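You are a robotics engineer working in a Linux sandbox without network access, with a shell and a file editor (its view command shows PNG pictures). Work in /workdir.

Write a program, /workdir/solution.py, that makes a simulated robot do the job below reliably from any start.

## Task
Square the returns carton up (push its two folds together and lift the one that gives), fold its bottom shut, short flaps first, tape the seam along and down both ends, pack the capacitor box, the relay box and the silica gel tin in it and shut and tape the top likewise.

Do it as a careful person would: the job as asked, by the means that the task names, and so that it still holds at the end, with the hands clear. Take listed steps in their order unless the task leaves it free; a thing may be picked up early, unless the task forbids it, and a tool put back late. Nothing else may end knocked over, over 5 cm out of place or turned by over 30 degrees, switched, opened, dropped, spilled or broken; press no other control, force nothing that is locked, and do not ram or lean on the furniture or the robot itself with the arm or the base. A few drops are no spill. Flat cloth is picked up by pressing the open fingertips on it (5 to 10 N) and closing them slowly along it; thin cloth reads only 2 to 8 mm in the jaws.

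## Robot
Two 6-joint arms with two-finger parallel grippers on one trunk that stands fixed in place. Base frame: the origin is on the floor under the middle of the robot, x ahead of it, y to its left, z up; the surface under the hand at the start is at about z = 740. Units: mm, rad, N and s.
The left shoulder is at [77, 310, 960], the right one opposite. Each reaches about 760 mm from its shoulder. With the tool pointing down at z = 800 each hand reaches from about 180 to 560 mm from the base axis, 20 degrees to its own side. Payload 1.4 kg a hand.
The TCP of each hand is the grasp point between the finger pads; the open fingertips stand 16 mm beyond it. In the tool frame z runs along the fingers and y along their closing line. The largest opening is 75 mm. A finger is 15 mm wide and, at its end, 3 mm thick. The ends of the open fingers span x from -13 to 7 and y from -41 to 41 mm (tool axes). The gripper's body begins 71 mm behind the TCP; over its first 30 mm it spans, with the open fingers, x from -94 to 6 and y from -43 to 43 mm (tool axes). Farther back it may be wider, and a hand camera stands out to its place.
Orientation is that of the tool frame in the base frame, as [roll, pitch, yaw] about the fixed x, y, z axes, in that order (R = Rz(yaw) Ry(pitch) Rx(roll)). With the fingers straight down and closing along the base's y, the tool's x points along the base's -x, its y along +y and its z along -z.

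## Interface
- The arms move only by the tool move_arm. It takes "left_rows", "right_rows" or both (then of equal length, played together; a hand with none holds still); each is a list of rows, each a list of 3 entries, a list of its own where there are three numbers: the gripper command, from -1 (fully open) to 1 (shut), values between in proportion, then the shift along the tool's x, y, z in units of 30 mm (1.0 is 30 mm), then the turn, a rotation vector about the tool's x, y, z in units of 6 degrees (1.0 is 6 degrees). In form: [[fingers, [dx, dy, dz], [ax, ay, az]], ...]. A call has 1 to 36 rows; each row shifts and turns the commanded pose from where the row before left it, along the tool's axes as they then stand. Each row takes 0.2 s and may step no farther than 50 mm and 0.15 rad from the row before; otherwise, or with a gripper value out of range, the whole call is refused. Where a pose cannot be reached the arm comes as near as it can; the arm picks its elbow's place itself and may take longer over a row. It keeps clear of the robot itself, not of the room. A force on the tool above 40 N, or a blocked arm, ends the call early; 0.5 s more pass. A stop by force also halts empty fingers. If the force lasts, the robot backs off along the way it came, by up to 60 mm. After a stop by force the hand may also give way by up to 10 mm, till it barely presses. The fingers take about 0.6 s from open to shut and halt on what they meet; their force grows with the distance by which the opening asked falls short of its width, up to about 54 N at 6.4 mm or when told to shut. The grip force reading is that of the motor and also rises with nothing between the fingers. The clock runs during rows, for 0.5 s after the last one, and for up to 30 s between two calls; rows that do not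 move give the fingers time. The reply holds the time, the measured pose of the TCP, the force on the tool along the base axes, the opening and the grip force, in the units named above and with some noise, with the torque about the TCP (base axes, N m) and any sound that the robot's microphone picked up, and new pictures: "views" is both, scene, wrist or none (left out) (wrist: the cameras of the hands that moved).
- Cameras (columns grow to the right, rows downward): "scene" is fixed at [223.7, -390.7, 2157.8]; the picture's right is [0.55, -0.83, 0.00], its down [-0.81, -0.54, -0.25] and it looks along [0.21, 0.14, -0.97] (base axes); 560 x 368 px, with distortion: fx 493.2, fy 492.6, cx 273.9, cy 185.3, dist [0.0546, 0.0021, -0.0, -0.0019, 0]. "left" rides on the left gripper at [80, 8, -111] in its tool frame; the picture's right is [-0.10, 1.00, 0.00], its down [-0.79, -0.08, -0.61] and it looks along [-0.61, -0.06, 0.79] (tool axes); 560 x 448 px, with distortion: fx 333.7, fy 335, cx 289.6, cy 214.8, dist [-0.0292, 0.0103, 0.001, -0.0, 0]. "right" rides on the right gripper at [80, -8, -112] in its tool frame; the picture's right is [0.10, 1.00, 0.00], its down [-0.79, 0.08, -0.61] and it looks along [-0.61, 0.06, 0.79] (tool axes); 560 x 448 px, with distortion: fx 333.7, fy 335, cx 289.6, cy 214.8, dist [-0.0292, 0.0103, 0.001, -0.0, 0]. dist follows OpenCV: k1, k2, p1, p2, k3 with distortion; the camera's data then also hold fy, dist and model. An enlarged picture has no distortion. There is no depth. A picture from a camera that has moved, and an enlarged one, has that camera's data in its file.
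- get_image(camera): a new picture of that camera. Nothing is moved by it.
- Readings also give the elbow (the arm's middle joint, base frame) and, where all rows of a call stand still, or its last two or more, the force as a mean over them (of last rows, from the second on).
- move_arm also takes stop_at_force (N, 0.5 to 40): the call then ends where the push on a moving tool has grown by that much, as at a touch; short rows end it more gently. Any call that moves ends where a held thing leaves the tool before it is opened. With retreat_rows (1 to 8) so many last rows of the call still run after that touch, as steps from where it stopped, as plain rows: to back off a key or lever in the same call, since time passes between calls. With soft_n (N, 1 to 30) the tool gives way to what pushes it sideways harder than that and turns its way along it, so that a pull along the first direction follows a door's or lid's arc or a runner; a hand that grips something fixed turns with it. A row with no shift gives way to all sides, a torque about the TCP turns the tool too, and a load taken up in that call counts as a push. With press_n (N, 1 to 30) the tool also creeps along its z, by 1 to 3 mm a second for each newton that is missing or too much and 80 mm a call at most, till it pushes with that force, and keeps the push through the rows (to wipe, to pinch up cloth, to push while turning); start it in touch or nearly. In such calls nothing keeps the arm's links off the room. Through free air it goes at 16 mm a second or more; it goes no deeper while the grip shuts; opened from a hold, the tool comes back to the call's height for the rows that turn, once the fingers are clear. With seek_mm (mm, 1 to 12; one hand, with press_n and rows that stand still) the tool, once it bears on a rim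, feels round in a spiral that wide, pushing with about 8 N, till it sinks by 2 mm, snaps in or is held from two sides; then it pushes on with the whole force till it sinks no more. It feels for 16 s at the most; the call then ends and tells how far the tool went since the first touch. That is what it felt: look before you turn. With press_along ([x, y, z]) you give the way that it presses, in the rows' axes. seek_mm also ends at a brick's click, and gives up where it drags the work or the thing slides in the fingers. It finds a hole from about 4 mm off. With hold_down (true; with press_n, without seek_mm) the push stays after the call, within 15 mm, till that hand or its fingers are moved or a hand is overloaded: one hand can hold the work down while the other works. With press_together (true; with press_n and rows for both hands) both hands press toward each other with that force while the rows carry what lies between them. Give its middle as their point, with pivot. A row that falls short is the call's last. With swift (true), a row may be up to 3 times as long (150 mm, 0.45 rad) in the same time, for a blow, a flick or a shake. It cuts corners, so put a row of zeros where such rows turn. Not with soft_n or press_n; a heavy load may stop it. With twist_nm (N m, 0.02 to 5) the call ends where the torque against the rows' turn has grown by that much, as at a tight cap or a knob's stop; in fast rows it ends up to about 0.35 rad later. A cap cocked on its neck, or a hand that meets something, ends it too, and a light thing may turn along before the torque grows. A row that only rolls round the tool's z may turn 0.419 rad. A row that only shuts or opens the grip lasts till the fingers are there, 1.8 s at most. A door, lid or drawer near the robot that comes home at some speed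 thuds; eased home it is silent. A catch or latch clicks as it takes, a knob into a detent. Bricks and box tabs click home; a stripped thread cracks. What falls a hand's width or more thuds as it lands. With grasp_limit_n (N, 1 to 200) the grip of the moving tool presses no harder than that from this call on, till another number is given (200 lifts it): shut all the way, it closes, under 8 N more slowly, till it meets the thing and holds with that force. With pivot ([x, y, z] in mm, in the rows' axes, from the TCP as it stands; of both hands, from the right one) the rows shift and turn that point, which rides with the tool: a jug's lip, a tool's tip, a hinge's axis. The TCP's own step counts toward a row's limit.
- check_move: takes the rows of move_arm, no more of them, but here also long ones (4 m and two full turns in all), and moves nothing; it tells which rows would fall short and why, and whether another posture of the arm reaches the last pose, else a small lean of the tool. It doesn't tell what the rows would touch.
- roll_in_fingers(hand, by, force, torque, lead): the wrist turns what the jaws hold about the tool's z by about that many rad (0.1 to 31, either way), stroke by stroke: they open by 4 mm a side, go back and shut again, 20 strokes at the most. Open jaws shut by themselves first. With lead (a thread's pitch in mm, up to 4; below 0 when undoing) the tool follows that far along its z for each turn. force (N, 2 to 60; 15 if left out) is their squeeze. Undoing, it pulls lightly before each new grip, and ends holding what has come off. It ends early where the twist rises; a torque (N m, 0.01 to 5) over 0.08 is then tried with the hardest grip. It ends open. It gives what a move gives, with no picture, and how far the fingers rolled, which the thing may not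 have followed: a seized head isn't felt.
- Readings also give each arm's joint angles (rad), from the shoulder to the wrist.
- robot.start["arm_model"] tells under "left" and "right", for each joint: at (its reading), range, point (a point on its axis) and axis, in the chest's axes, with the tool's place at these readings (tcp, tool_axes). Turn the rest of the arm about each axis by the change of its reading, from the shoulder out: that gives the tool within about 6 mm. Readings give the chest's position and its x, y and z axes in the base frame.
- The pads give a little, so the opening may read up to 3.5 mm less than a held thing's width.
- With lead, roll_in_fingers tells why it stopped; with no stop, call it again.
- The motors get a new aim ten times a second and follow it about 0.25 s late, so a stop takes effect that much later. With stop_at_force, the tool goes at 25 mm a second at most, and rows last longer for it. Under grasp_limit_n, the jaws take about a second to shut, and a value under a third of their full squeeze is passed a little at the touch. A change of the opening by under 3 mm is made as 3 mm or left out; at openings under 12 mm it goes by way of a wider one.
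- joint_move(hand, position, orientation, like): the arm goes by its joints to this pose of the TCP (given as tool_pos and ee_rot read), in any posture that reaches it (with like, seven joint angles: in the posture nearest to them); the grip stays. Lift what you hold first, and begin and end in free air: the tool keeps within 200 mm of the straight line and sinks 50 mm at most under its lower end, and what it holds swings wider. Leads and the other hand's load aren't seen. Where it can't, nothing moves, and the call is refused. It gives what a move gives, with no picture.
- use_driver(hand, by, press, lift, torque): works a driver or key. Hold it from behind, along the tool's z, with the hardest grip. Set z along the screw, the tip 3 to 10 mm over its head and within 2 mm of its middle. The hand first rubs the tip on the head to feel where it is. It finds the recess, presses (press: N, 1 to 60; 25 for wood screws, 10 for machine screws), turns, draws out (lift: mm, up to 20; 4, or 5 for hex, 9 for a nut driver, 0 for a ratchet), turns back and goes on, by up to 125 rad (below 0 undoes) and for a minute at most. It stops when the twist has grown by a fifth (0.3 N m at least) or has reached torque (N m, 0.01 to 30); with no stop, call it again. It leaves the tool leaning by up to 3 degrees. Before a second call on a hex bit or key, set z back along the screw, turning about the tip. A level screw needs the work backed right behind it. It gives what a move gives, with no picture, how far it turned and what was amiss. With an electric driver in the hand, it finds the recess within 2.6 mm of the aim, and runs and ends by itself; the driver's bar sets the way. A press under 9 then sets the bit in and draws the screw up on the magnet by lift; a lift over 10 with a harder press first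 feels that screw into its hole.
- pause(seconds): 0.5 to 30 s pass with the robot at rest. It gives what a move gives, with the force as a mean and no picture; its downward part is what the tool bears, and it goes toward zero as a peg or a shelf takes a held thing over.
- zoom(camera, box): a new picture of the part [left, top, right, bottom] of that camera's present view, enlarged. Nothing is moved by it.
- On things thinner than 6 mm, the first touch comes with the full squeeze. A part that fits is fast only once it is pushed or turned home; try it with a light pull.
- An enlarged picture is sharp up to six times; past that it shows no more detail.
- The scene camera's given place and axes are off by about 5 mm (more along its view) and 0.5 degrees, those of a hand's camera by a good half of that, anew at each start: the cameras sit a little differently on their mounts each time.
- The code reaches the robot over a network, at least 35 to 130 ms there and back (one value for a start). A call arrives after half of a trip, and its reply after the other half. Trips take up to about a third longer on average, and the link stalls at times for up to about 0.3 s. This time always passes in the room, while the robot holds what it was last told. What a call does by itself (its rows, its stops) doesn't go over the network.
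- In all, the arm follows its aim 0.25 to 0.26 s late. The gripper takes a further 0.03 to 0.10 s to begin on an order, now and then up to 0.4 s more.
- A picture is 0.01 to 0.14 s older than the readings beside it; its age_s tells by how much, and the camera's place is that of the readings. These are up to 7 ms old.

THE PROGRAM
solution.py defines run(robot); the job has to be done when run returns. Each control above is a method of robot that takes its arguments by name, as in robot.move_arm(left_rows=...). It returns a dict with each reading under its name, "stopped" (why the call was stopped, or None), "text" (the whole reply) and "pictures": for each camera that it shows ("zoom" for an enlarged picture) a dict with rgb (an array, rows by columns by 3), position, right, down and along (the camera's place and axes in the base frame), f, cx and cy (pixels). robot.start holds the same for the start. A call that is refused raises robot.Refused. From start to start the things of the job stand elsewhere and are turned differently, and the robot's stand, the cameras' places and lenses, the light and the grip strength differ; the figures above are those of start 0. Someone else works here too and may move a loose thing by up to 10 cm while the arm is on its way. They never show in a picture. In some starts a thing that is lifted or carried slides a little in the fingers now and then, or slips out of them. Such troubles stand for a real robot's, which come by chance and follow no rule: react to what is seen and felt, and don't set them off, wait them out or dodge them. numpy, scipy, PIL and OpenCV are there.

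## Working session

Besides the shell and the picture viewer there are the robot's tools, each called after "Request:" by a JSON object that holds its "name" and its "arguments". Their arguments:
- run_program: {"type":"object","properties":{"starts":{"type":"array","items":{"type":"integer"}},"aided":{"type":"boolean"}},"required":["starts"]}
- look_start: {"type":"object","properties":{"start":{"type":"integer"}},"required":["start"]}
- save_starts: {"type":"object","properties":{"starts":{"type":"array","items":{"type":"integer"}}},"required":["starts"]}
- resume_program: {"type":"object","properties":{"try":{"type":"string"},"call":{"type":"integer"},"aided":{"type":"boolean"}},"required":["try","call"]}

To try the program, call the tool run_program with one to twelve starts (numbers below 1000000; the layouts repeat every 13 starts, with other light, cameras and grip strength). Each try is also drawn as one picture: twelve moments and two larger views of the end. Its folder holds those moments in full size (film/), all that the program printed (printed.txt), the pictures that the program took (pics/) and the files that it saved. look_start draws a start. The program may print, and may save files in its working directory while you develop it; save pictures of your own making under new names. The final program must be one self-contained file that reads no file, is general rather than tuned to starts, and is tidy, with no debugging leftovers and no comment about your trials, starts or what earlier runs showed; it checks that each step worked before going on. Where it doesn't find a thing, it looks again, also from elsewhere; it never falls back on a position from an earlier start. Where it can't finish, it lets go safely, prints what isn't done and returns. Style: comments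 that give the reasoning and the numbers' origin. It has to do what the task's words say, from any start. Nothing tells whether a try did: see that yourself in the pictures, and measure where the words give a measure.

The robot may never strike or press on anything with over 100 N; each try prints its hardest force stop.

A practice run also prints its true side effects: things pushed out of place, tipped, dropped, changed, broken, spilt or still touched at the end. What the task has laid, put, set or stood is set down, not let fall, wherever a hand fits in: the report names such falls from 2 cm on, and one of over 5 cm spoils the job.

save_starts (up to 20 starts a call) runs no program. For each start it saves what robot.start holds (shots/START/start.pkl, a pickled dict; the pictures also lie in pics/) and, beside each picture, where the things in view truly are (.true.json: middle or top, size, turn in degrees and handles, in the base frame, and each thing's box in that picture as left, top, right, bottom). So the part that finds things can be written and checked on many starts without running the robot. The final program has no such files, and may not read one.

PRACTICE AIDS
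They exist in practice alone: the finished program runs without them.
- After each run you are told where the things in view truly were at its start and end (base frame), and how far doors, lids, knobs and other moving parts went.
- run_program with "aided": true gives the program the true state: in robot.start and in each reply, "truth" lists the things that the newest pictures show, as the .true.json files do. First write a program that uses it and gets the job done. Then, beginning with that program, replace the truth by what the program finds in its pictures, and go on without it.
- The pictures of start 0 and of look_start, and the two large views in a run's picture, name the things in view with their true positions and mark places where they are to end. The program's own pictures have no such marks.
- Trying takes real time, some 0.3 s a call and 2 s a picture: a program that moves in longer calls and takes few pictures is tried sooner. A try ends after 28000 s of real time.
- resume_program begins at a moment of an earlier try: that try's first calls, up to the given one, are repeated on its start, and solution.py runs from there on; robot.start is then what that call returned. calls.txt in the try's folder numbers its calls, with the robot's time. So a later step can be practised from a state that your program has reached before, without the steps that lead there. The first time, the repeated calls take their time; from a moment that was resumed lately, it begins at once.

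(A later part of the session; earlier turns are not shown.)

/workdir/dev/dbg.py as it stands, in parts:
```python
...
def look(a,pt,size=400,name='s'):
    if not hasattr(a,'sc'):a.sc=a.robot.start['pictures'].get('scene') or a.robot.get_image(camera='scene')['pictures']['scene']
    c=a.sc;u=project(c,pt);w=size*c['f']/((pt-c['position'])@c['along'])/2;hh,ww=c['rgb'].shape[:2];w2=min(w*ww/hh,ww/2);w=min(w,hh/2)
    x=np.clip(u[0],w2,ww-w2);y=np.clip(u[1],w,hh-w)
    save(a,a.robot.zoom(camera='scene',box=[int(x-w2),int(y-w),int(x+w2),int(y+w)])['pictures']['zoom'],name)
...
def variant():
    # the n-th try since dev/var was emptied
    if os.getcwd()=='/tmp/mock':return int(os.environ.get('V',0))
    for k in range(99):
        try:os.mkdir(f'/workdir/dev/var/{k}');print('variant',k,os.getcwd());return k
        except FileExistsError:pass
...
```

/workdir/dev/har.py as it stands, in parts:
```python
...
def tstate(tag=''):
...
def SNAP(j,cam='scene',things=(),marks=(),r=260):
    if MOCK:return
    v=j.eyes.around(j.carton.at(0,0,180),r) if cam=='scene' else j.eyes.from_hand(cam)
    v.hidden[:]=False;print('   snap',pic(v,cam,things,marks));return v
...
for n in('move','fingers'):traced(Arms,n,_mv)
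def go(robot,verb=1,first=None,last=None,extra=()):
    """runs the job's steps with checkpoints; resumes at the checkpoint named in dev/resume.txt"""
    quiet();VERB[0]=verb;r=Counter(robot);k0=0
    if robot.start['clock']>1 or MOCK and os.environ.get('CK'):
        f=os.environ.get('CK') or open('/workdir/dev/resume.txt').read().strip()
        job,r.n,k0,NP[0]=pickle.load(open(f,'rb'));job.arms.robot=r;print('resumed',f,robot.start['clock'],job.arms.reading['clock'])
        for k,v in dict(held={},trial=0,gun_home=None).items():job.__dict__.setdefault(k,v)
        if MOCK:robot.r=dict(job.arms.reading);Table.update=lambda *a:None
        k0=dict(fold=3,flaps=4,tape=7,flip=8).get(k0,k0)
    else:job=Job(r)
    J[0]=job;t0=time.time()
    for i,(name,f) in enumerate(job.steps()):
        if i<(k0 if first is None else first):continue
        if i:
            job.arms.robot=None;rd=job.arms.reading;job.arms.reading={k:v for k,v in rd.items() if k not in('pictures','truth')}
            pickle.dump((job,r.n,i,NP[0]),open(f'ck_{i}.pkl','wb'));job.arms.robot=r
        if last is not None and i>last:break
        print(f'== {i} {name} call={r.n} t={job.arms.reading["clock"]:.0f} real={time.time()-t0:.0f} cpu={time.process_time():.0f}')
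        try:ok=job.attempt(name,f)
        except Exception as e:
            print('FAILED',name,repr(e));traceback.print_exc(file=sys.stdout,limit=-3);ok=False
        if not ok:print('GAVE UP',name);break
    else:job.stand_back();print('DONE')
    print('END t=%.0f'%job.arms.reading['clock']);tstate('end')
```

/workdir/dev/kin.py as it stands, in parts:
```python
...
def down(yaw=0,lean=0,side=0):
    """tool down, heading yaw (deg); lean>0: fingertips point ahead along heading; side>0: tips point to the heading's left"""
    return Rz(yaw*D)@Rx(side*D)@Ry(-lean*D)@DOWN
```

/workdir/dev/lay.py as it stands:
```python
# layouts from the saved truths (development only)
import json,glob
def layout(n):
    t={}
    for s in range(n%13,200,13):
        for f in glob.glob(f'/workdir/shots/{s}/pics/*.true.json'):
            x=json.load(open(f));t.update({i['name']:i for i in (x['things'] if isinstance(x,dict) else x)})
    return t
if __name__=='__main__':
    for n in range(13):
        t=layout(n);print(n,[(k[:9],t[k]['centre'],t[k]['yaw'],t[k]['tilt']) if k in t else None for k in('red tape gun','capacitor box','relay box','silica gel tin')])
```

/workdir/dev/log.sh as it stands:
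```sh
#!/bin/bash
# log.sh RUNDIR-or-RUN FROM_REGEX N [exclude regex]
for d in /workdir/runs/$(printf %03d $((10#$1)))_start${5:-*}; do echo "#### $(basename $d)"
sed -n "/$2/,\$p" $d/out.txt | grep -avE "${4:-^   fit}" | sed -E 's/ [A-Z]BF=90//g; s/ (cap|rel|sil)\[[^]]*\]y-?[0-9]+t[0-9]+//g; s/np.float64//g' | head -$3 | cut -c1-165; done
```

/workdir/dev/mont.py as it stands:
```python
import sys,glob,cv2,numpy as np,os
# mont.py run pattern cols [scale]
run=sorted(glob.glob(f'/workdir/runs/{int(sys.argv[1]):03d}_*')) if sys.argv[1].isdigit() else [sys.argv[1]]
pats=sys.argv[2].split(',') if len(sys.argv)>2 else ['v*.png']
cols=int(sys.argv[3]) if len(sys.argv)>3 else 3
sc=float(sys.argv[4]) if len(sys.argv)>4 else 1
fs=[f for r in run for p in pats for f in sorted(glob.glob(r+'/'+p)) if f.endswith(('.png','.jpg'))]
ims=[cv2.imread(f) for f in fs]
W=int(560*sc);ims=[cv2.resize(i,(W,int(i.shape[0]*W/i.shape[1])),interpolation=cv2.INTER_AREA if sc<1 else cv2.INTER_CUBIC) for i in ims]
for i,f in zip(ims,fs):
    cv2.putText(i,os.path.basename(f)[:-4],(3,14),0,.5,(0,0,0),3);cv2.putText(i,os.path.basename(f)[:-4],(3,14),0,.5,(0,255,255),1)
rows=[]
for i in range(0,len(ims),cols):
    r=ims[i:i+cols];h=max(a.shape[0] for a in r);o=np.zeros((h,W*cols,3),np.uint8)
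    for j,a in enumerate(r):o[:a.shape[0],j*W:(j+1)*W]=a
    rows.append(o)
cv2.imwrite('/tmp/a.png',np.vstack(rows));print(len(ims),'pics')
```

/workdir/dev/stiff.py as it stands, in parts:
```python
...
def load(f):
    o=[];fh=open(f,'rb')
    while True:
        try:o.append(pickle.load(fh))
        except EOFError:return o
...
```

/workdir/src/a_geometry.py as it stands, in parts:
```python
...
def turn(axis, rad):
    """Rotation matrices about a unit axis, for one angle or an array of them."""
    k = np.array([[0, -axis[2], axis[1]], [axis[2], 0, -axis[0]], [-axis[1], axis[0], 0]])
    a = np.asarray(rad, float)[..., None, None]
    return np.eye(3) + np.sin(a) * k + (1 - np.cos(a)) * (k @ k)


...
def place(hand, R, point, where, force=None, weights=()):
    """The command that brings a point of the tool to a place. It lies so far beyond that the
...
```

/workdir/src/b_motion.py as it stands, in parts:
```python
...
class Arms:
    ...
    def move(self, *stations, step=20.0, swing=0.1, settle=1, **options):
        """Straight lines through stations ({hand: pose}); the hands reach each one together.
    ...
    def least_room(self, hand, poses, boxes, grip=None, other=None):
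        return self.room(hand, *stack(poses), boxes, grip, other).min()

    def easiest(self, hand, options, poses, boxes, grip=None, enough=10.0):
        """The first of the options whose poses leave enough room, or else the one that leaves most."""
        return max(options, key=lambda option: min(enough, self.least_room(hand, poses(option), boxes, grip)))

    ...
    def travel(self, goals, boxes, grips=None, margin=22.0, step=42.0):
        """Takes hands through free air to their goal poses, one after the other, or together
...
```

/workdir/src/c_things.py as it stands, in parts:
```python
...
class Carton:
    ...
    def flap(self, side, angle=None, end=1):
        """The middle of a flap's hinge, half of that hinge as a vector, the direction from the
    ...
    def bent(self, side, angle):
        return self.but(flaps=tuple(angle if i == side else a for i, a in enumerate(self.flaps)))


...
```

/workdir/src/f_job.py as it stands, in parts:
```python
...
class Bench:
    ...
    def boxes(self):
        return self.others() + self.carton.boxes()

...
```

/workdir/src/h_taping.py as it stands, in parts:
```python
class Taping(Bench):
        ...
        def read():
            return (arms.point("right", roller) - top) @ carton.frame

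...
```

```bash
cd /workdir; dev/log.sh 71 '== 7' 70 '^   fit' 44
```

```text
#### 071_start44
== 7 tape the bottom call=104 t=271 real=467 cpu=14
  shove C(455,-185,y39,p90,s90) -> C(455,-185,y39,p90,s90) [(array([-124.,  -36.,  151.]), array([ 0.8,  0. , -0.6])), (array([124., -36., 151.]), array([-0.3,  0.4,
  slide:164 t=280 | l [424 -76 887] e=[ -5   9 -11] F=[-3  9  2] | r [ 506 -317  891] e=[ 10 -19  -9] F=[ 3 -7  0]
  slide:169 t=281 | l [424 -76 887] e=[ -5   9 -11] F=[-2  8  2] | r [ 506 -317  891] e=[ 10 -19  -9] F=[ 2 -8 -2]
  slide:169 t=282 | l [404 -82 885] e=[ -6   9 -14] F=[-1  4  0] | r [ 508 -314  892] e=[ 11 -18  -8] F=[-1 -4 -1]
  slide:169 t=284 | l [384 -90 885] e=[ -8   9 -16] F=[-2  4  1] | r [ 509 -311  891] e=[ 12 -16  -7] F=[ 0 -5 -1]
  slide:169 t=285 | l [364 -97 885] e=[-10  10 -18] F=[-2  4 -1] | r [ 509 -306  891] e=[ 11 -13  -7] F=[-1 -3 -1]
  slide:169 t=286 | l [ 346 -107  886] e=[-11   9 -19] F=[ 0  1 -3] | r [ 510 -302  891] e=[ 12 -12  -7] F=[-1 -3  0]
  slide:169 t=288 | l [ 346 -107  886] e=[-11  10 -19] F=[-2  2 -1] | r [ 510 -302  891] e=[ 12 -11  -7] F=[ 0 -3 -1]
  slide:178 t=288 | l [ 346 -108  886] e=[-11  11 -20] F=[-2  4 -2] | r [ 509 -303  890] e=[ 12 -11  -8] F=[ 4 -5  0]
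WARN reach right -0.01 [-14.9  63.4  31.4  86.9  32.8  -4.5]
  slide:182 t=291 | l [328 -85 884] e=[-1  1 -2] F=[ 1 -1  0] | r [ 526 -324  890] e=[-1  1  0] F=[-5  2 -1]
  look t=291 C(454,-181,y39,p90,s90)
   T  KBF=41 KTF=6 [ 385 -236  876] y40 t90 mid=[ 453. -182.] FBF=44 LBF=88 LW=89 RBF=88
WARN reach right -0.01 [-14.9  63.4  31.4  86.9  32.8  -4.5]
  take_gun:13 t=297 | r [ 506 -616  757] e=[-1  0  2] F=[0 0 0] w=59.2
  take_gun:14 t=299 | r [ 506 -617  756] e=[-1 -1  1] F=[-3  3  0] w=21.8
  take_gun:16 t=301 | r [ 496 -614  774] e=[-10   3  -9] F=[ 0 -1 -5] w=21.8
  carry_gun:42 t=304 | r [ 405 -585  777] e=[-5 -4 -6] F=[ 2 -1 -5] w=21.8
WARN hits right -3 ball 41 row 6 of 7
  put_gun:24 t=306 | r [ 409 -584  754] e=[-1 -3  2] F=[ 0 -1  6] w=21.8
   T  KBF=41 KTF=6 [ 385 -236  876] y40 t90 mid=[ 453. -182.] FBF=44 LBF=88 LW=89 gun[ 255. -246. -160.] y51 t0 RBF=88
WARN hits right -3 ball 41 row 0 of 1
  put_gun:25 t=308 | r [ 409 -584  754] e=[-1 -4  3] F=[-1  2  1] w=59.8
   T  KBF=41 KTF=6 [ 385 -236  876] y40 t90 mid=[ 453. -182.] FBF=44 LBF=88 LW=89 gun[ 255. -246. -160.] y51 t0 RBF=88
  put_gun:28 t=310 | r [ 409 -579  823] e=[-1  1 -2] F=[ 1 -1  0] w=59.8
   T  KBF=41 KTF=6 [ 385 -236  876] y40 t90 mid=[ 453. -182.] FBF=44 LBF=88 LW=89 RBF=88
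  tape:66 t=322 | l [ 444 -166  938] e=[ 34 -40  53] F=[ 0  1 22]
   T  KBF=80 KTF=7 [ 386 -236  876] y40 t90 mid=[ 454. -181.] LW=89
  take_gun:13 t=331 | r [ 400 -594  751] e=[-1  2  1] F=[-1  2  1] w=59.8
  take_gun:14 t=333 | r [ 400 -594  751] e=[-1  1  0] F=[0 0 1] w=21.8
  take_gun:16 t=335 | r [ 397 -600  771] e=[-3 -4 -7] F=[ 0  0 -5] w=21.8
       [172 -64  -8] short [ 7. -1. -7.] F [ 0. -0.  0.] trim [0. 0. 0.] err [0. 0. 0.] 0
       [146 -64  -8] short [ 0. -2.  3.] F [2. 1. 1.] trim [ 7.  2. -7.] err [0. 3. 0.] 0
       [136 -64  -8] short [ 1. -8. -3.] F [ 6. -0.  2.] trim [ 7.  2. -7.] err [0. 3. 0.] 0
       [136 -62  -8] short [ 1. -3. -2.] F [5. 1. 0.] trim [ 7. -4. -8.] err [-1.  3.  0.] 0
   | heard: rip
       [136 -50  -8] short [ 1. -0. -2.] F [ 4.  1. -1.] trim [ 7. -7. -9.] err [-1.  3.  0.] 1
   | heard: rip
       [136 -38  -8] short [ 0. -0. -1.] F [ 3. -1. -0.] trim [  7.  -7. -10.] err [-1.  3.  0.] 2
       [136 -26  -8] short [0. 0. 0.] F [ 5.  0. -1.] trim [  7.  -7. -11.] err [-2.  3.  0.] 2
   | heard: rip
       [136 -14  -8] short [ 0.  0. -1.] F [ 3. -1. -1.] trim [  7.  -7. -11.] err [-2.  3.  0.] 3
       [136  -3  -8] short [ 1. -0. -2.] F [ 3. -1.  1.] trim [  7.  -7. -11.] err [-2.  3.  0.] 3
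       [110  22   0] short [-17.   3.  -2.] F [ 4. -1.  3.] trim [ 7. -8. -7.] err [-3.  3.  0.] 3
   | heard: rip
       [110  12   2] short [-20.   2.  -2.] F [3. 1. 5.] trim [ 7. -8. -7.] err [-3.  3.  0.] 4
       [110  12   2] short [-21.   3.   3.] F [3. 0. 1.] trim [-3. -6. -7.] err [-3.  3.  2.] 4
   | heard: rip
       [90 12  8] short [10. -4. -4.] F [ 1. -0.  7.] trim [-13.  -4.  -7.] err [-3.  3. -0.] 5
   | heard: rip
       [68 12  8] short [14. -2. -2.] F [2. 2. 6.] trim [-8. -7. -7.] err [-3.  3.  2.] 6
   | heard: rip
       [46 12  8] short [ 9.  1. -1.] F [1. 0. 5.] trim [-1. -9. -7.] err [-3.  3.  4.] 7
   | heard: rip
       [25 12  8] short [ 5.  1. -0.] F [1. 2. 6.] trim [ 3. -8. -7.] err [-3.  3.  5.] 8
   | heard: rip
       [25 12  8] short [-6.  2. -0.] F [-1. -0.  4.] trim [ 6. -7. -7.] err [-3.  3.  5.] 9
   | heard: rip
  roll_tape:139 t=371 | l [ 407 -125  953] e=[-1  0  1] F=[-1  1 -1]
  roll_tape:140 t=374 | l [ 407 -124  952] e=[-1  0  0] F=[ 1 -1  1]
  roll_tape:141 t=378 | l [454 -76 934] e=[ -6 -17  37] F=[-4  8 29]
   | heard: rip
       [ 0. 12. 12.] short [ 6. -1. -1.] F [2. 1. 7.] trim [ 3. -5. -7.] err [-1.  3.  5.] 11
   | heard: rip
       [-25.  12.  21.] short [ 5. -3. -0.] F [1. 0. 5.] trim [ 6. -6. -7.] err [-1.  3.  5.] 12
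   | heard: rip
       [-50.  12.  30.] short [ 6. -3.  0.] F [-0. -1.  6.] trim [ 8. -8. -7.] err [-1.  3.  6.] 13
   | heard: rip
       [-72.  12.  38.] short [ 4. -1.  1.] F [-0. -1.  5.] trim [ 11. -11.  -7.] err [-1.  3.  6.] 14
```

```bash
cd /workdir; dev/log.sh 71 '== 7' 140 '^   fit|heard: rip$' 44 | sed -n 56,110p
```

```text
       [-50.  12.  30.] short [ 6. -3.  0.] F [-0. -1.  6.] trim [ 8. -8. -7.] err [-1.  3.  6.] 13
       [-72.  12.  38.] short [ 4. -1.  1.] F [-0. -1.  5.] trim [ 11. -11.  -7.] err [-1.  3.  6.] 14
       [-94.  12.  46.] short [-0.  1.  2.] F [ 0. -1.  5.] trim [ 13. -12.  -7.] err [-1.  3.  5.] 15
       [-112.   12.   52.] short [-5.  3.  2.] F [ 1. -1.  7.] trim [ 13. -11.  -7.] err [-1.  3.  3.] 16
       [-126   12   52] short [-5.  2.  1.] F [ 1. -1.  6.] trim [11. -8. -7.] err [-1.  3.  2.] 16
       [-135   12   52] short [-5.  2.  1.] F [2. 0. 6.] trim [11. -8. -7.] err [-1.  3.  2.] 17
       [-144   12   52] short [-6.  1.  1.] F [ 2. -1.  6.] trim [11. -8. -7.] err [-1.  3.  2.] 17
       [-153   12   52] short [17.  3. 25.] F [ 2. -2. -1.] trim [11. -8. -7.] err [-1.  3.  2.] 17
       [-142   -8   52] short [ 6.  3. 11.] F [-3.  0.  1.] trim [ 7. -8. -7.] err [-10.   3.   2.] 17
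       [-136   -8   52] short [-9. 10.  2.] F [-4.  2. -2.] trim [ 7. -8. -7.] err [-10.   3.   2.] 17
       [-136  -10   52] short [-8.  2.  2.] F [-2. -1.  0.] trim [ 7.  0. -6.] err [-4.  3.  2.] 17
       [-136  -22   52] short [-3. -4.  0.] F [-5. -1.  2.] trim [ 7.  2. -5.] err [1. 3. 2.] 18
       [-136  -34   52] short [-1. -3.  0.] F [-5. -0.  1.] trim [ 7. -1. -5.] err [4. 3. 2.] 18
       [-136  -46   52] short [-0. -1.  1.] F [-5.  0.  2.] trim [ 7. -4. -5.] err [5. 3. 2.] 19
       [-136  -58   52] short [ 0. -1.  2.] F [-5.  0.  2.] trim [ 7. -4. -5.] err [5. 3. 2.] 19
       [-136  -66   52] short [ 0. -0.  1.] F [-4. -0.  2.] trim [ 7. -5. -4.] err [5. 3. 2.] 19
   | heard: snap
       [-205   50   22] short [-7. -1.  4.] F [-0.  0.  0.] trim [ 7.  2. -7.] err [4. 3. 2.] 19
  roll_tape:155 t=418 | l [457 -80 989] e=[0 1 0] F=[ 2 -2  1]
WARN reach right -0.62 [-117.7  -27.4   85.1  -97.8   53.   153.5]
   | right hand out of reach, approached as far as the arm can: row 11 (row 11: the arm can't take that pose from this posture; short by 39.0 mm and 0.087 rad)
Trying to tape the bottom: an arm was stopped on its way.
  back_off:29 t=423 | r [ 246 -286 1457] e=[ 0 -2  0] F=[ 0  0 -3] w=21.8
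  back_off:29 t=424 | l [457 -80 988] e=[0 0 0] F=[ 0 -1  0]
WARN hits right -3 ball 40 row 8 of 9
  put_gun:24 t=438 | r [ 447 -577  761] e=[46 19 13] F=[-1  0 -3] w=21.8
   T  KBF=88 KTF=6 [ 449 -235  876] y62 t90 mid=[ 491. -159.] LW=89 gun[ 269. -201. -152.] y53 t2
WARN hits right -3 ball 40 row 0 of 1
  put_gun:25 t=439 | r [ 452 -572  767] e=[51 24 19] F=[-2  2  0] w=59.8
   T  KBF=88 KTF=6 [ 449 -235  876] y62 t90 mid=[ 491. -159.] LW=89 gun[ 276. -202. -160.] y52 t0
  put_gun:28 t=441 | r [ 448 -571  838] e=[46 24 17] F=[ 2  1 -1] w=59.8
   T  KBF=88 KTF=6 [ 449 -235  876] y62 t90 mid=[ 491. -159.] LW=89
  look t=444 C(492,-159,y62,p90,s90)
   T  KBF=88 [ 449 -235  876] y62 t90 mid=[ 491. -159.] LW=89
  shove C(455,-185,y39,p90,s90) -> C(455,-185,y39,p90,s90) [(array([-93.,  89., 151.]), array([ 0.4, -0.7, -0.5])), (array([-93., -89., 151.]), array([ 0. ,  0.8, -0
  look t=459 C(492,-152,y59,p90,s90)
   T  KBF=88 [ 445 -225  876] y59 t90 mid=[ 491. -151.] LW=89
  shove C(455,-185,y39,p90,s90) -> C(464,-177,y44,p90,s90) [(array([-50.,  89., 151.]), array([ 0.4, -0.6, -0.7])), (array([-50., -89., 151.]), array([ 0. ,  0.8, -0
  look t=471 C(492,-142,y55,p90,s90)
   T  KBF=88 [ 441 -212  876] y55 t90 mid=[ 492. -142.] LW=89
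  shove C(455,-185,y39,p90,s90) -> C(455,-185,y39,p90,s90) [(array([-93.,  89., 151.]), array([ 0.4, -0.7, -0.5])), (array([-93., -89., 151.]), array([ 0. ,  0.8, -0
  look t=484 C(494,-135,y52,p90,s90)
   T  KBF=88 [ 439 -202  876] y53 t90 mid=[ 493. -134.] LW=89
  shove C(455,-185,y39,p90,s90) -> C(465,-172,y42,p90,s90) [(array([-50.,  89., 151.]), array([ 0.4, -0.6, -0.7])), (array([-50., -89., 151.]), array([ 0. ,  0.8, -0
  look t=498 C(499,-126,y51,p90,s90)
   T  KBF=88 [ 441 -191  876] y51 t90 mid=[ 497. -125.] LW=89
  shove C(455,-185,y39,p90,s90) -> C(455,-185,y39,p90,s90) [(array([-93.,  89., 151.]), array([ 0.4, -0.7, -0.5])), (array([-93., -89., 151.]), array([ 0. ,  0.8, -0
  look t=512 C(501,-119,y48,p90,s90)
   T  KBF=88 [ 441 -182  876] y48 t90 mid=[ 501. -119.] LW=89
  shove C(455,-185,y39,p90,s90) -> C(478,-152,y44,p90,s90) [(array([-50.,  89., 151.]), array([ 0.4, -0.6, -0.7])), (array([-50., -89., 151.]), array([ 0. ,  0.8, -0
  look t=525 C(504,-108,y47,p90,s90)
   T  KBF=88 [ 443 -170  876] y47 t90 mid=[ 504. -108.] LW=89
Trying to tape the bottom: the carton could not be brought to where the hands can work on it.
  back_off:29 t=529 | l [309 389 986] e=[0 0 0] F=[1 0 1]
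  back_off:29 t=532 | r [ 415 -146  977] e=[1 1 0] F=[ 0 -1 -1]
```

```bash
cd /workdir; python3 dev/mont.py 72 'v017*jpg v018*jpg v019*jpg v020*jpg' 2 0.9
```

```text
Traceback (most recent call last):
  File "/workdir/dev/mont.py", line 17, in <module>
    cv2.imwrite('/tmp/a.png',np.vstack(rows));print(len(ims),'pics')
                             ~~~~~~~~~^^^^^^
ValueError: need at least one array to concatenate
```

```bash
cd /workdir; cat dev/mont.py; ls runs/072_start51 | head -30; python3 dev/mont.py 72 'v017* v018* v019* v020*' 2 0.9
```

```text
import sys,glob,cv2,numpy as np,os
# mont.py run pattern cols [scale]
run=sorted(glob.glob(f'/workdir/runs/{int(sys.argv[1]):03d}_*')) if sys.argv[1].isdigit() else [sys.argv[1]]
pats=sys.argv[2].split(',') if len(sys.argv)>2 else ['v*.png']
cols=int(sys.argv[3]) if len(sys.argv)>3 else 3
sc=float(sys.argv[4]) if len(sys.argv)>4 else 1
fs=[f for r in run for p in pats for f in sorted(glob.glob(r+'/'+p)) if f.endswith(('.png','.jpg'))]
ims=[cv2.imread(f) for f in fs]
W=int(560*sc);ims=[cv2.resize(i,(W,int(i.shape[0]*W/i.shape[1])),interpolation=cv2.INTER_AREA if sc<1 else cv2.INTER_CUBIC) for i in ims]
for i,f in zip(ims,fs):
    cv2.putText(i,os.path.basename(f)[:-4],(3,14),0,.5,(0,0,0),3);cv2.putText(i,os.path.basename(f)[:-4],(3,14),0,.5,(0,255,255),1)
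rows=[]
for i in range(0,len(ims),cols):
    r=ims[i:i+cols];h=max(a.shape[0] for a in r);o=np.zeros((h,W*cols,3),np.uint8)
    for j,a in enumerate(r):o[:a.shape[0],j*W:(j+1)*W]=a
    rows.append(o)
cv2.imwrite('/tmp/a.png',np.vstack(rows));print(len(ims),'pics')
calls.txt
ck_4.pkl
film
film.png
log.pkl
out.txt
pics
printed.txt
solution.py
v016_fit.jpg
v016_fit.pkl
v017_scene.jpg
v017_scene.pkl
v018_scene.jpg
v018_scene.pkl
v019_scene.jpg
v019_scene.pkl
v020_scene.jpg
v020_scene.pklTraceback (most recent call last):
  File "/workdir/dev/mont.py", line 17, in <module>
    cv2.imwrite('/tmp/a.png',np.vstack(rows));print(len(ims),'pics')
                             ~~~~~~~~~^^^^^^
    return _nx.concatenate(arrs, 0, dtype=dtype, casting=casting)
           ~~~~~~~~~~~~~~~^^^^^^^^^^^^^^^^^^^^^^^^^^^^^^^^^^^^^^^
ValueError: need at least one array to concatenate
```

```bash
cd /workdir; python3 dev/mont.py 72 'v017*,v018*,v019*,v020*' 2 1.1
```

```text
4 pics
```

View /tmp/a.png

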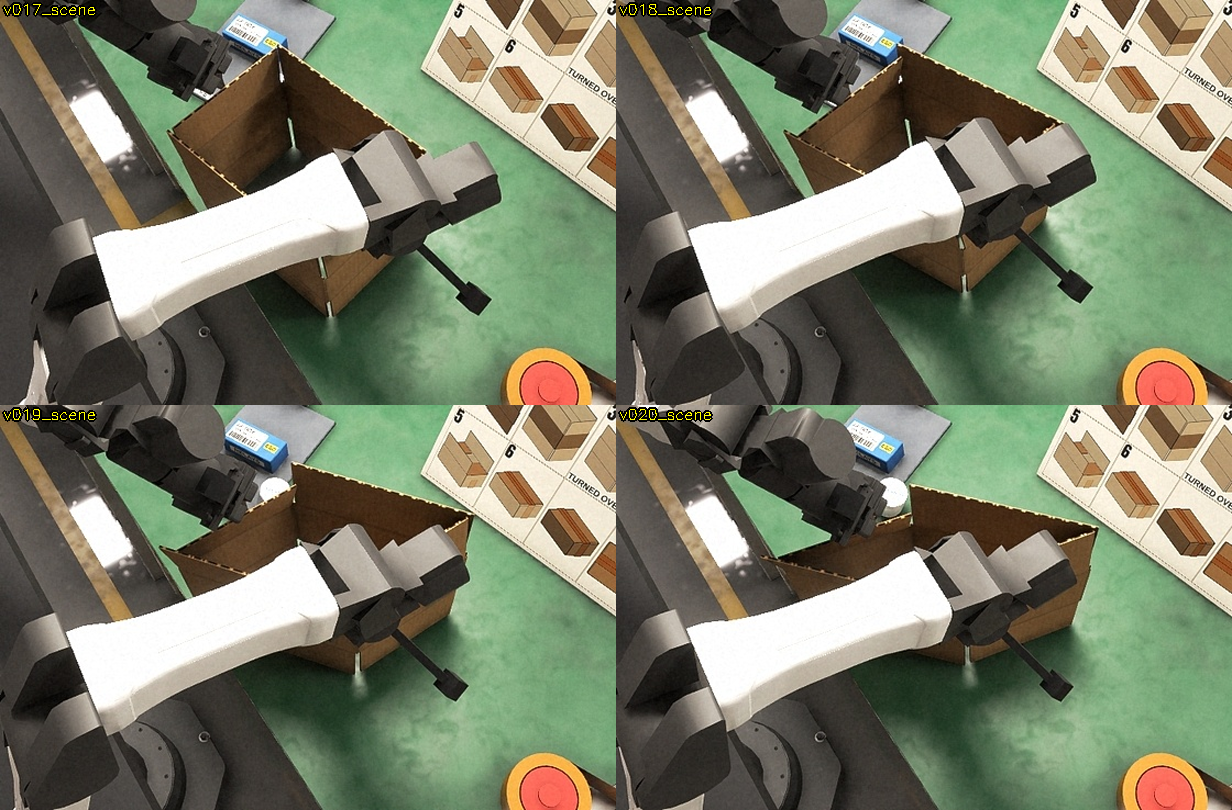

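```bash
cd /workdir; python3 - <<'E'
import sys
sys.path.insert(0,'dev')
s=open('dev/har.py').read()
s=s.replace("""        f=os.environ.get('CK') or open('/workdir/dev/resume.txt').read().strip()
""","""        f=os.environ.get('CK') or find_ck(robot.start)
""")
s=s.replace("""def go(robot,""","""def find_ck(st):
    best=None
    for f in glob.glob('/workdir/runs/*/ck_*.idx'):
        v=np.loadtxt(f);d=abs(v[0]-st['clock'])*.3+np.abs(v[1:]-np.r_[st['left_tool_pos'],st['right_tool_pos']]).max()
        if best is None or d<best[0]:best=d,f
    print('ck',best);return best[1][:-3]+'pkl'
def go(robot,""")
s=s.replace("""job.arms.robot=r
        if last""","""job.arms.robot=r
            np.savetxt(f'ck_{i}.idx',np.r_[rd['clock'],rd['left_tool_pos'],rd['right_tool_pos']])
        if last""")
open('dev/har.py','w').write(s)
E
python3 - <<'E'
import sys,glob,pickle
sys.path.insert(0,'/workdir/dev')
from dbg import *
for f in glob.glob('/workdir/runs/0[67]*/ck_*.pkl'):
    if '072' in f or '073' in f: continue
    try:
        rd=pickle.load(open(f,'rb'))[0].arms.reading
        np.savetxt(f[:-3]+'idx',np.r_[rd['clock'],rd['left_tool_pos'],rd['right_tool_pos']])
    except Exception as e:print(f,repr(e)[:50])
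E
rm -rf dev/var; mkdir dev/var
cat > solution.py <<'E'
import sys; sys.path.insert(0,'/workdir/dev')
from har import *
def run(robot):
    go(robot,last=0);V=variant()
    j=J[0];a=j.arms;j.look(skew=5);c=j.carton
    opts={0:([(90,20,30)],1),1:([(h,t,s) for h in(270,255,285,240,300) for t in(10,0,20) for s in (30,20,40)],1),
          2:([(h,t,s) for h in(0,180) for t in(10,0,20,-10) for s in (30,20,40)],1),
          3:([(h,t,0) for h in(0,180) for t in(10,0,20,-10,30)],-0.1)}[V]
    g=opts[1]
    def pose(hand,heading,tilt,slant,angle,off=3.):
        hinge,half,out,normal=c.bent(LEFT,angle).bent(RIGHT,angle).flap(LEFT if hand=='left' else RIGHT)
        R=turn(c.v,-SIDE[hand]*slant*DEG)@turn(c.u,tilt*DEG)@down(c.yaw-heading*SIDE[hand])
        pt=FINGERTIP
        if g<1:
            pt=FINGERTIP+18.75*(1-g)*Y*np.sign(-R[:,1]@c.u*SIDE[hand])
            if off>10:return place(hand,R,pt,hinge+105*out-15*normal)
        return place(hand,R,pt,hinge+66*out-off*normal)
    W={}
    for h in HANDS:
        f=lambda w:[pose(h,*w,*at) for at in((0,45),(10,),(30,),(50,))]
        W[h]=a.easiest(h,opts[0],f,[],g,12);print(W[h],a.least_room(h,f(W[h]),[],g))
    P=lambda *at:{h:pose(h,*W[h],*at) for h in HANDS}
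    a.travel(P(0,45),j.boxes(),dict(left=g,right=g))
    if g<1:a.move(P(0,10),step=7)
    for ang in(0,5,10,13,16,16,19,22,25,25,30,35,40,50,60):
        a.move(P(ang),step=7);print(ang,end='');t=tstate()
        if ang in(16,40):SNAP(j)
        if t and t['left wall']['now']<55:break
E
for v in 0 1 2 3; do V=$v CK=/workdir/runs/071_start51/ck_4.pkl python3 dev/mock.py 6; grep -a '^(' /tmp/mock/out.txt; done
```

```text
mock end 40  run:26 t=159 | l [ 442 -11
(90, 20, 30) 10.148077673421625
(90, 20, 30) 10.187330304550102
mock end 40  run:26 t=158 | l [ 442 -11
(300, 0, 30) 5.019620665041202
(270, 20, 20) 17.650794551307968
mock end 40  run:26 t=157 | l [ 442 -11
(0, 10, 40) 28.396878502971646
(0, 20, 20) 5.716066799221522
mock end (180, 30, 0) -18.7207618877628
(180, 30, 0) -18.72076188776282
(0, 20, 0) 12.54716863491302Traceback (most recent call last):
  File "/workdir/dev/mock.py", line 44, in <module>
    try:m.run(Mock(int(a[0]),*([int(a[1]),float(a[2])] if len(a)>1 else [])))
        ~~~~~^^^^^^^^^^^^^^^^^^^^^^^^^^^^^^^^^^^^^^^^^^^^^^^^^^^^^^^^^^^^^^^^
  File "/workdir/solution.py", line 23, in run
    a.travel(P(0,45),j.boxes(),dict(left=g,right=g))
    ~~~~~~~~^^^^^^^^^^^^^^^^^^^^^^^^^^^^^^^^^^^^^^^^
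  File "/workdir/src/b_motion.py", line 175, in travel
    raise Trouble("a pose is out of the %s arm's reach" % hand)
dbg.Trouble: a pose is out of the left arm's reach
```

```bash
cd /workdir; sed -i 's/3:(\[(h,t,0) for h in(0,180) for t/3:([(h,t,s) for s in(0,12,24) for h in(0,180) for t/' solution.py; V=3 CK=/workdir/runs/071_start51/ck_4.pkl python3 dev/mock.py 6; grep -a '^(' /tmp/mock/out.txt
```

```text
mock end 40  run:26 t=160 | l [ 446 -13
(180, 30, 24) 13.4125145519024
(0, 20, 0) 12.54716863491302
```

Request:
{"name": "resume_program", "arguments": {"try": "071_start51", "call": 62, "aided": true}}

```text
start 51: the program ran to its end; ended at 163 s after 33 calls; force stops 0; side effects: w carton right bottom is still touched; w carton left bottom is still touched; w carton front bottom is still touched; picture: runs/074_start51/film.png
truly, at the start (base frame, mm): returns carton middle [480.0, -142.0, 742.0], turned -91.0 degrees; capacitor box middle [714.0, 235.0, 765.0], turned -141.0 degrees; returns carton inside top [435.0, -142.0, 828.0], turned -91.0 degrees; relay box middle [562.0, 145.0, 766.0], turned -66.0 degrees; silica gel tin middle [528.0, 26.0, 768.0], turned 131.0 degrees; returns carton left bottom flap middle [390.0, -106.0, 749.0], turned to 0.0 degrees (shut 90.0, open 0.0); returns carton front bottom flap middle [386.0, -141.0, 742.0], turned to 0.0 degrees (shut 90.0, open 0.0); returns carton back bottom flap middle [384.0, -311.0, 752.0], turned to 0.0 degrees (shut 90.0, open 0.0); returns carton left wall middle [480.0, -107.0, 749.0], turned to 2.0 degrees (shut 90.0, open 0.0); returns carton back wall middle [478.0, -312.0, 752.0], turned to 178.0 degrees (shut 90.0, open 0.0); returns carton left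 top flap middle [570.0, -108.0, 749.0], turned to 0.0 degrees (shut 90.0, open 0.0); returns carton front top flap middle [573.0, -143.0, 742.0], turned to 0.0 degrees (shut 90.0, open 0.0); returns carton back top flap middle [571.0, -313.0, 752.0], turned to 0.0 degrees (shut 90.0, open 0.0)
truly, at the end (base frame, mm): returns carton middle [403.0, -180.0, 876.0], turned -54.0 degrees; capacitor box middle [714.0, 235.0, 765.0], turned -141.0 degrees; relay box middle [562.0, 146.0, 766.0], turned -67.0 degrees; silica gel tin middle [531.0, 36.0, 770.0], turned 136.0 degrees; returns carton left bottom flap middle [420.0, -94.0, 964.0], turned to 19.5 degrees (shut 90.0, open 0.0); returns carton right bottom flap middle [559.0, -271.0, 966.0], turned to 10.1 degrees (shut 90.0, open 0.0); returns carton front bottom flap middle [397.0, -184.0, 970.0], turned to -10.4 degrees (shut 90.0, open 0.0); returns carton left wall middle [420.0, -80.0, 876.0], turned to 53.9 degrees (shut 90.0, open 0.0); returns carton right wall middle [559.0, -279.0, 876.0], turned to 53.9 degrees (shut 90.0, open 0.0); returns carton back bottom flap middle [579.0, -177.0, 970.0], turned to -4.3 degrees (shut 90.0, open 0.0); returns carton back wall middle [576.0, -179.0, 876.0], turned to 126.1 degrees (shut 90.0, open 0.0); returns carton left top flap middle [420.0, -80.0, 787.0], turned to -0.1 degrees (shut 90.0, open 0.0); returns carton right top flap middle [559.0, -279.0, 787.0], turned to -0.0 degrees (shut 90.0, open 0.0); returns carton front top flap middle [402.0, -180.0, 783.0], turned to -1.6 degrees (shut 90.0, open 0.0); returns carton back top flap middle [576.0, -180.0, 783.0], turned to 1.0 degrees (shut 90.0, open 0.0); returns board middle [560.0, 145.0, 744.0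], turned -67.0 degrees
truly, parts that move: returns carton left bottom flap turns from 90 (shut) to 0 (open) degrees: 0 at the start, -1.5 to 19.5 on the way, 19.5 at the end; returns carton front bottom flap turns from 90 (shut) to 0 (open) degrees: 0 at the start, -10.4 to 0 on the way, -10.4 at the end; returns carton back bottom flap turns from 90 (shut) to 0 (open) degrees: 0 at the start, -4.3 to 1 on the way, -4.3 at the end; returns carton left wall turns from 90 (shut) to 0 (open) degrees: 2 at the start, 2 to 87.9 on the way, 53.9 at the end; returns carton back wall turns from 90 (shut) to 0 (open) degrees: 178 at the start, 92.1 to 178 on the way, 126.1 at the end; returns carton left top flap turns from 90 (shut) to 0 (open) degrees: 0 at the start, -0.1 to 0 on the way, -0.1 at the end; returns carton front top flap turns from 90 (shut) to 0 (open) degrees: 0 at the start, -1.6 to 0.8 on the way, -1.6 at the end; returns carton back top flap turns from 90 (shut) to 0 (open) degrees: 0 at the start, 0 to 1.2 on the way, 1 at the end
```

Request:
{"name": "resume_program", "arguments": {"try": "071_start51", "call": 62, "aided": true}}

```text
start 51: the program ran to its end; ended at 156 s after 20 calls; force stops 0; side effects: w carton left bottom is still touched; w carton right bottom is still touched; picture: runs/075_start51/film.png
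truly, at the start (base frame, mm): returns carton middle [480.0, -142.0, 742.0], turned -91.0 degrees; capacitor box middle [714.0, 235.0, 765.0], turned -141.0 degrees; returns carton inside top [435.0, -142.0, 828.0], turned -91.0 degrees; relay box middle [562.0, 145.0, 766.0], turned -66.0 degrees; silica gel tin middle [528.0, 26.0, 768.0], turned 131.0 degrees; returns carton left bottom flap middle [390.0, -106.0, 749.0], turned to 0.0 degrees (shut 90.0, open 0.0); returns carton front bottom flap middle [386.0, -141.0, 742.0], turned to 0.0 degrees (shut 90.0, open 0.0); returns carton back bottom flap middle [384.0, -311.0, 752.0], turned to 0.0 degrees (shut 90.0, open 0.0); returns carton left wall middle [480.0, -107.0, 749.0], turned to 2.0 degrees (shut 90.0, open 0.0); returns carton back wall middle [478.0, -312.0, 752.0], turned to 178.0 degrees (shut 90.0, open 0.0); returns carton left top flap middle [570.0, -108.0, 749.0], turned to 0.0 degrees (shut 90.0, open 0.0); returns carton front top flap middle [573.0, -143.0, 742.0], turned to 0.0 degrees (shut 90.0, open 0.0); returns carton back top flap middle [571.0, -313.0, 752.0], turned to 0.0 degrees (shut 90.0, open 0.0)
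truly, at the end (base frame, mm): returns carton middle [376.0, -187.0, 876.0], turned -49.0 degrees; capacitor box middle [714.0, 235.0, 765.0], turned -141.0 degrees; returns carton inside top [442.0, -130.0, 921.0], turned -49.0 degrees; relay box middle [562.0, 146.0, 766.0], turned -67.0 degrees; silica gel tin middle [531.0, 36.0, 770.0], turned 136.0 degrees; returns carton left bottom flap middle [385.0, -91.0, 966.0], turned to 4.4 degrees (shut 90.0, open 0.0); returns carton right bottom flap middle [541.0, -271.0, 966.0], turned to 3.5 degrees (shut 90.0, open 0.0); returns carton front bottom flap middle [376.0, -187.0, 970.0], turned to -1.2 degrees (shut 90.0, open 0.0); returns carton right wall middle [541.0, -274.0, 876.0], turned to 52.6 degrees (shut 90.0, open 0.0); returns carton left wall middle [385.0, -88.0, 876.0], turned to 52.6 degrees (shut 90.0, open 0.0); returns carton back bottom flap middle [549.0, -175.0, 970.0], turned to -0.3 degrees (shut 90.0, open 0.0); returns carton back wall middle [549.0, -175.0, 876.0], turned to 127.4 degrees (shut 90.0, open 0.0); returns carton right top flap middle [541.0, -274.0, 787.0], turned to -0.0 degrees (shut 90.0, open 0.0); returns carton left top flap middle [385.0, -88.0, 787.0], turned to -0.1 degrees (shut 90.0, open 0.0); returns carton back top flap middle [549.0, -175.0, 783.0], turned to 0.0 degrees (shut 90.0, open 0.0); returns carton front top flap middle [377.0, -186.0, 783.0], turned to 0.7 degrees (shut 90.0, open 0.0)
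truly, parts that move: returns carton left bottom flap turns from 90 (shut) to 0 (open) degrees: 0 at the start, -1.5 to 4.8 on the way, 4.4 at the end; returns carton front bottom flap turns from 90 (shut) to 0 (open) degrees: 0 at the start, -1.2 to 0 on the way, -1.2 at the end; returns carton back bottom flap turns from 90 (shut) to 0 (open) degrees: 0 at the start, -0.3 to 1 on the way, -0.3 at the end; returns carton left wall turns from 90 (shut) to 0 (open) degrees: 2 at the start, 2 to 87.9 on the way, 52.6 at the end; returns carton back wall turns from 90 (shut) to 0 (open) degrees: 178 at the start, 92.1 to 178 on the way, 127.4 at the end; returns carton left top flap turns from 90 (shut) to 0 (open) degrees: 0 at the start, -0.1 to 0 on the way, -0.1 at the end; returns carton front top flap turns from 90 (shut) to 0 (open) degrees: 0 at the start, 0 to 0.8 on the way, 0.7 at the end; returns carton back top flap turns from 90 (shut) to 0 (open) degrees: 0 at the start, 0 to 0 on the way, 0 at the end
```

Request:
{"name": "resume_program", "arguments": {"try": "071_start51", "call": 62, "aided": true}}

```text
start 51: the program ran to its end; ended at 163 s after 37 calls; force stops 0; side effects: w carton left bottom is still touched; w carton right bottom is still touched; picture: runs/076_start51/film.png
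truly, at the start (base frame, mm): returns carton middle [480.0, -142.0, 742.0], turned -91.0 degrees; capacitor box middle [714.0, 235.0, 765.0], turned -141.0 degrees; returns carton inside top [435.0, -142.0, 828.0], turned -91.0 degrees; relay box middle [562.0, 145.0, 766.0], turned -66.0 degrees; silica gel tin middle [528.0, 26.0, 768.0], turned 131.0 degrees; returns carton left bottom flap middle [390.0, -106.0, 749.0], turned to 0.0 degrees (shut 90.0, open 0.0); returns carton front bottom flap middle [386.0, -141.0, 742.0], turned to 0.0 degrees (shut 90.0, open 0.0); returns carton back bottom flap middle [384.0, -311.0, 752.0], turned to 0.0 degrees (shut 90.0, open 0.0); returns carton left wall middle [480.0, -107.0, 749.0], turned to 2.0 degrees (shut 90.0, open 0.0); returns carton back wall middle [478.0, -312.0, 752.0], turned to 178.0 degrees (shut 90.0, open 0.0); returns carton left top flap middle [570.0, -108.0, 749.0], turned to 0.0 degrees (shut 90.0, open 0.0); returns carton front top flap middle [573.0, -143.0, 742.0], turned to 0.0 degrees (shut 90.0, open 0.0); returns carton back top flap middle [571.0, -313.0, 752.0], turned to 0.0 degrees (shut 90.0, open 0.0)
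truly, at the end (base frame, mm): returns carton middle [373.0, -202.0, 876.0], turned -75.0 degrees; capacitor box middle [714.0, 235.0, 765.0], turned -141.0 degrees; relay box middle [562.0, 146.0, 766.0], turned -67.0 degrees; silica gel tin middle [531.0, 36.0, 770.0], turned 136.0 degrees; returns carton left bottom flap middle [435.0, -103.0, 945.0], turned to 59.8 degrees (shut 90.0, open 0.0); returns carton right bottom flap middle [481.0, -265.0, 944.0], turned to 61.0 degrees (shut 90.0, open 0.0); returns carton right wall middle [489.0, -302.0, 876.0], turned to 87.1 degrees (shut 90.0, open 0.0); returns carton left wall middle [428.0, -66.0, 876.0], turned to 87.1 degrees (shut 90.0, open 0.0); returns carton front bottom flap middle [372.0, -202.0, 970.0], turned to -1.2 degrees (shut 90.0, open 0.0); returns carton back bottom flap middle [544.0, -166.0, 970.0], turned to -0.6 degrees (shut 90.0, open 0.0); returns carton back wall middle [543.0, -166.0, 876.0], turned to 92.9 degrees (shut 90.0, open 0.0); returns carton right top flap middle [489.0, -302.0, 787.0], turned to -0.0 degrees (shut 90.0, open 0.0); returns carton left top flap middle [428.0, -66.0, 787.0], turned to -0.1 degrees (shut 90.0, open 0.0); returns carton front top flap middle [374.0, -202.0, 783.0], turned to 0.7 degrees (shut 90.0, open 0.0); returns carton back top flap middle [543.0, -166.0, 783.0], turned to 0.1 degrees (shut 90.0, open 0.0); returns board middle [560.0, 145.0, 744.0], turned -67.0 degrees
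truly, parts that move: returns carton left bottom flap turns from 90 (shut) to 0 (open) degrees: 0 at the start, -1.5 to 59.8 on the way, 59.8 at the end; returns carton front bottom flap turns from 90 (shut) to 0 (open) degrees: 0 at the start, -1.2 to 0 on the way, -1.2 at the end; returns carton back bottom flap turns from 90 (shut) to 0 (open) degrees: 0 at the start, -0.6 to 1 on the way, -0.6 at the end; returns carton left wall turns from 90 (shut) to 0 (open) degrees: 2 at the start, 2 to 87.9 on the way, 87.1 at the end; returns carton back wall turns from 90 (shut) to 0 (open) degrees: 178 at the start, 92.1 to 178 on the way, 92.9 at the end; returns carton left top flap turns from 90 (shut) to 0 (open) degrees: 0 at the start, -0.1 to 0 on the way, -0.1 at the end; returns carton front top flap turns from 90 (shut) to 0 (open) degrees: 0 at the start, 0 to 0.8 on the way, 0.7 at the end; returns carton back top flap turns from 90 (shut) to 0 (open) degrees: 0 at the start, 0 to 0.1 on the way, 0.1 at the end
```

Request:
{"name": "resume_program", "arguments": {"try": "071_start51", "call": 62, "aided": true}}

```text
start 51: the program ran to its end; ended at 167 s after 38 calls; force stops 0; side effects: w carton left bottom is still touched; w carton right bottom is still touched; w carton front bottom is still touched; picture: runs/077_start51/film.png
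truly, at the start (base frame, mm): returns carton middle [480.0, -142.0, 742.0], turned -91.0 degrees; capacitor box middle [714.0, 235.0, 765.0], turned -141.0 degrees; returns carton inside top [435.0, -142.0, 828.0], turned -91.0 degrees; relay box middle [562.0, 145.0, 766.0], turned -66.0 degrees; silica gel tin middle [528.0, 26.0, 768.0], turned 131.0 degrees; returns carton left bottom flap middle [390.0, -106.0, 749.0], turned to 0.0 degrees (shut 90.0, open 0.0); returns carton front bottom flap middle [386.0, -141.0, 742.0], turned to 0.0 degrees (shut 90.0, open 0.0); returns carton back bottom flap middle [384.0, -311.0, 752.0], turned to 0.0 degrees (shut 90.0, open 0.0); returns carton left wall middle [480.0, -107.0, 749.0], turned to 2.0 degrees (shut 90.0, open 0.0); returns carton back wall middle [478.0, -312.0, 752.0], turned to 178.0 degrees (shut 90.0, open 0.0); returns carton left top flap middle [570.0, -108.0, 749.0], turned to 0.0 degrees (shut 90.0, open 0.0); returns carton front top flap middle [573.0, -143.0, 742.0], turned to 0.0 degrees (shut 90.0, open 0.0); returns carton back top flap middle [571.0, -313.0, 752.0], turned to 0.0 degrees (shut 90.0, open 0.0)
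truly, at the end (base frame, mm): returns carton middle [391.0, -226.0, 876.0], turned -75.0 degrees; capacitor box middle [714.0, 235.0, 765.0], turned -141.0 degrees; returns carton inside top [474.0, -204.0, 921.0], turned -75.0 degrees; relay box middle [562.0, 146.0, 766.0], turned -67.0 degrees; silica gel tin middle [531.0, 36.0, 770.0], turned 136.0 degrees; returns carton right bottom flap middle [494.0, -286.0, 953.0], turned to 46.6 degrees (shut 90.0, open 0.0); returns carton left bottom flap middle [446.0, -93.0, 964.0], turned to 18.4 degrees (shut 90.0, open 0.0); returns carton front bottom flap middle [390.0, -227.0, 970.0], turned to -1.3 degrees (shut 90.0, open 0.0); returns carton right wall middle [505.0, -316.0, 876.0], turned to 94.1 degrees (shut 90.0, open 0.0); returns carton back bottom flap middle [554.0, -170.0, 970.0], turned to 0.9 degrees (shut 90.0, open 0.0); returns carton left wall middle [441.0, -80.0, 876.0], turned to 94.1 degrees (shut 90.0, open 0.0); returns carton back wall middle [555.0, -170.0, 876.0], turned to 85.9 degrees (shut 90.0, open 0.0); returns carton right top flap middle [504.0, -316.0, 786.0], turned to -0.0 degrees (shut 90.0, open 0.0); returns carton front top flap middle [388.0, -227.0, 783.0], turned to -3.0 degrees (shut 90.0, open 0.0); returns carton left top flap middle [441.0, -80.0, 786.0], turned to -0.1 degrees (shut 90.0, open 0.0); returns carton back top flap middle [552.0, -171.0, 783.0], turned to 4.2 degrees (shut 90.0, open 0.0)
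truly, parts that move: returns carton left bottom flap turns from 90 (shut) to 0 (open) degrees: 0 at the start, -1.5 to 18.4 on the way, 18.4 at the end; returns carton front bottom flap turns from 90 (shut) to 0 (open) degrees: 0 at the start, -1.3 to 0 on the way, -1.3 at the end; returns carton back bottom flap turns from 90 (shut) to 0 (open) degrees: 0 at the start, 0 to 1 on the way, 0.9 at the end; returns carton left wall turns from 90 (shut) to 0 (open) degrees: 2 at the start, 2 to 94.1 on the way, 94.1 at the end; returns carton back wall turns from 90 (shut) to 0 (open) degrees: 178 at the start, 85.9 to 178 on the way, 85.9 at the end; returns carton left top flap turns from 90 (shut) to 0 (open) degrees: 0 at the start, -0.1 to 0 on the way, -0.1 at the end; returns carton front top flap turns from 90 (shut) to 0 (open) degrees: 0 at the start, -3 to 0.8 on the way, -3 at the end; returns carton back top flap turns from 90 (shut) to 0 (open) degrees: 0 at the start, 0 to 4.2 on the way, 4.2 at the end
```

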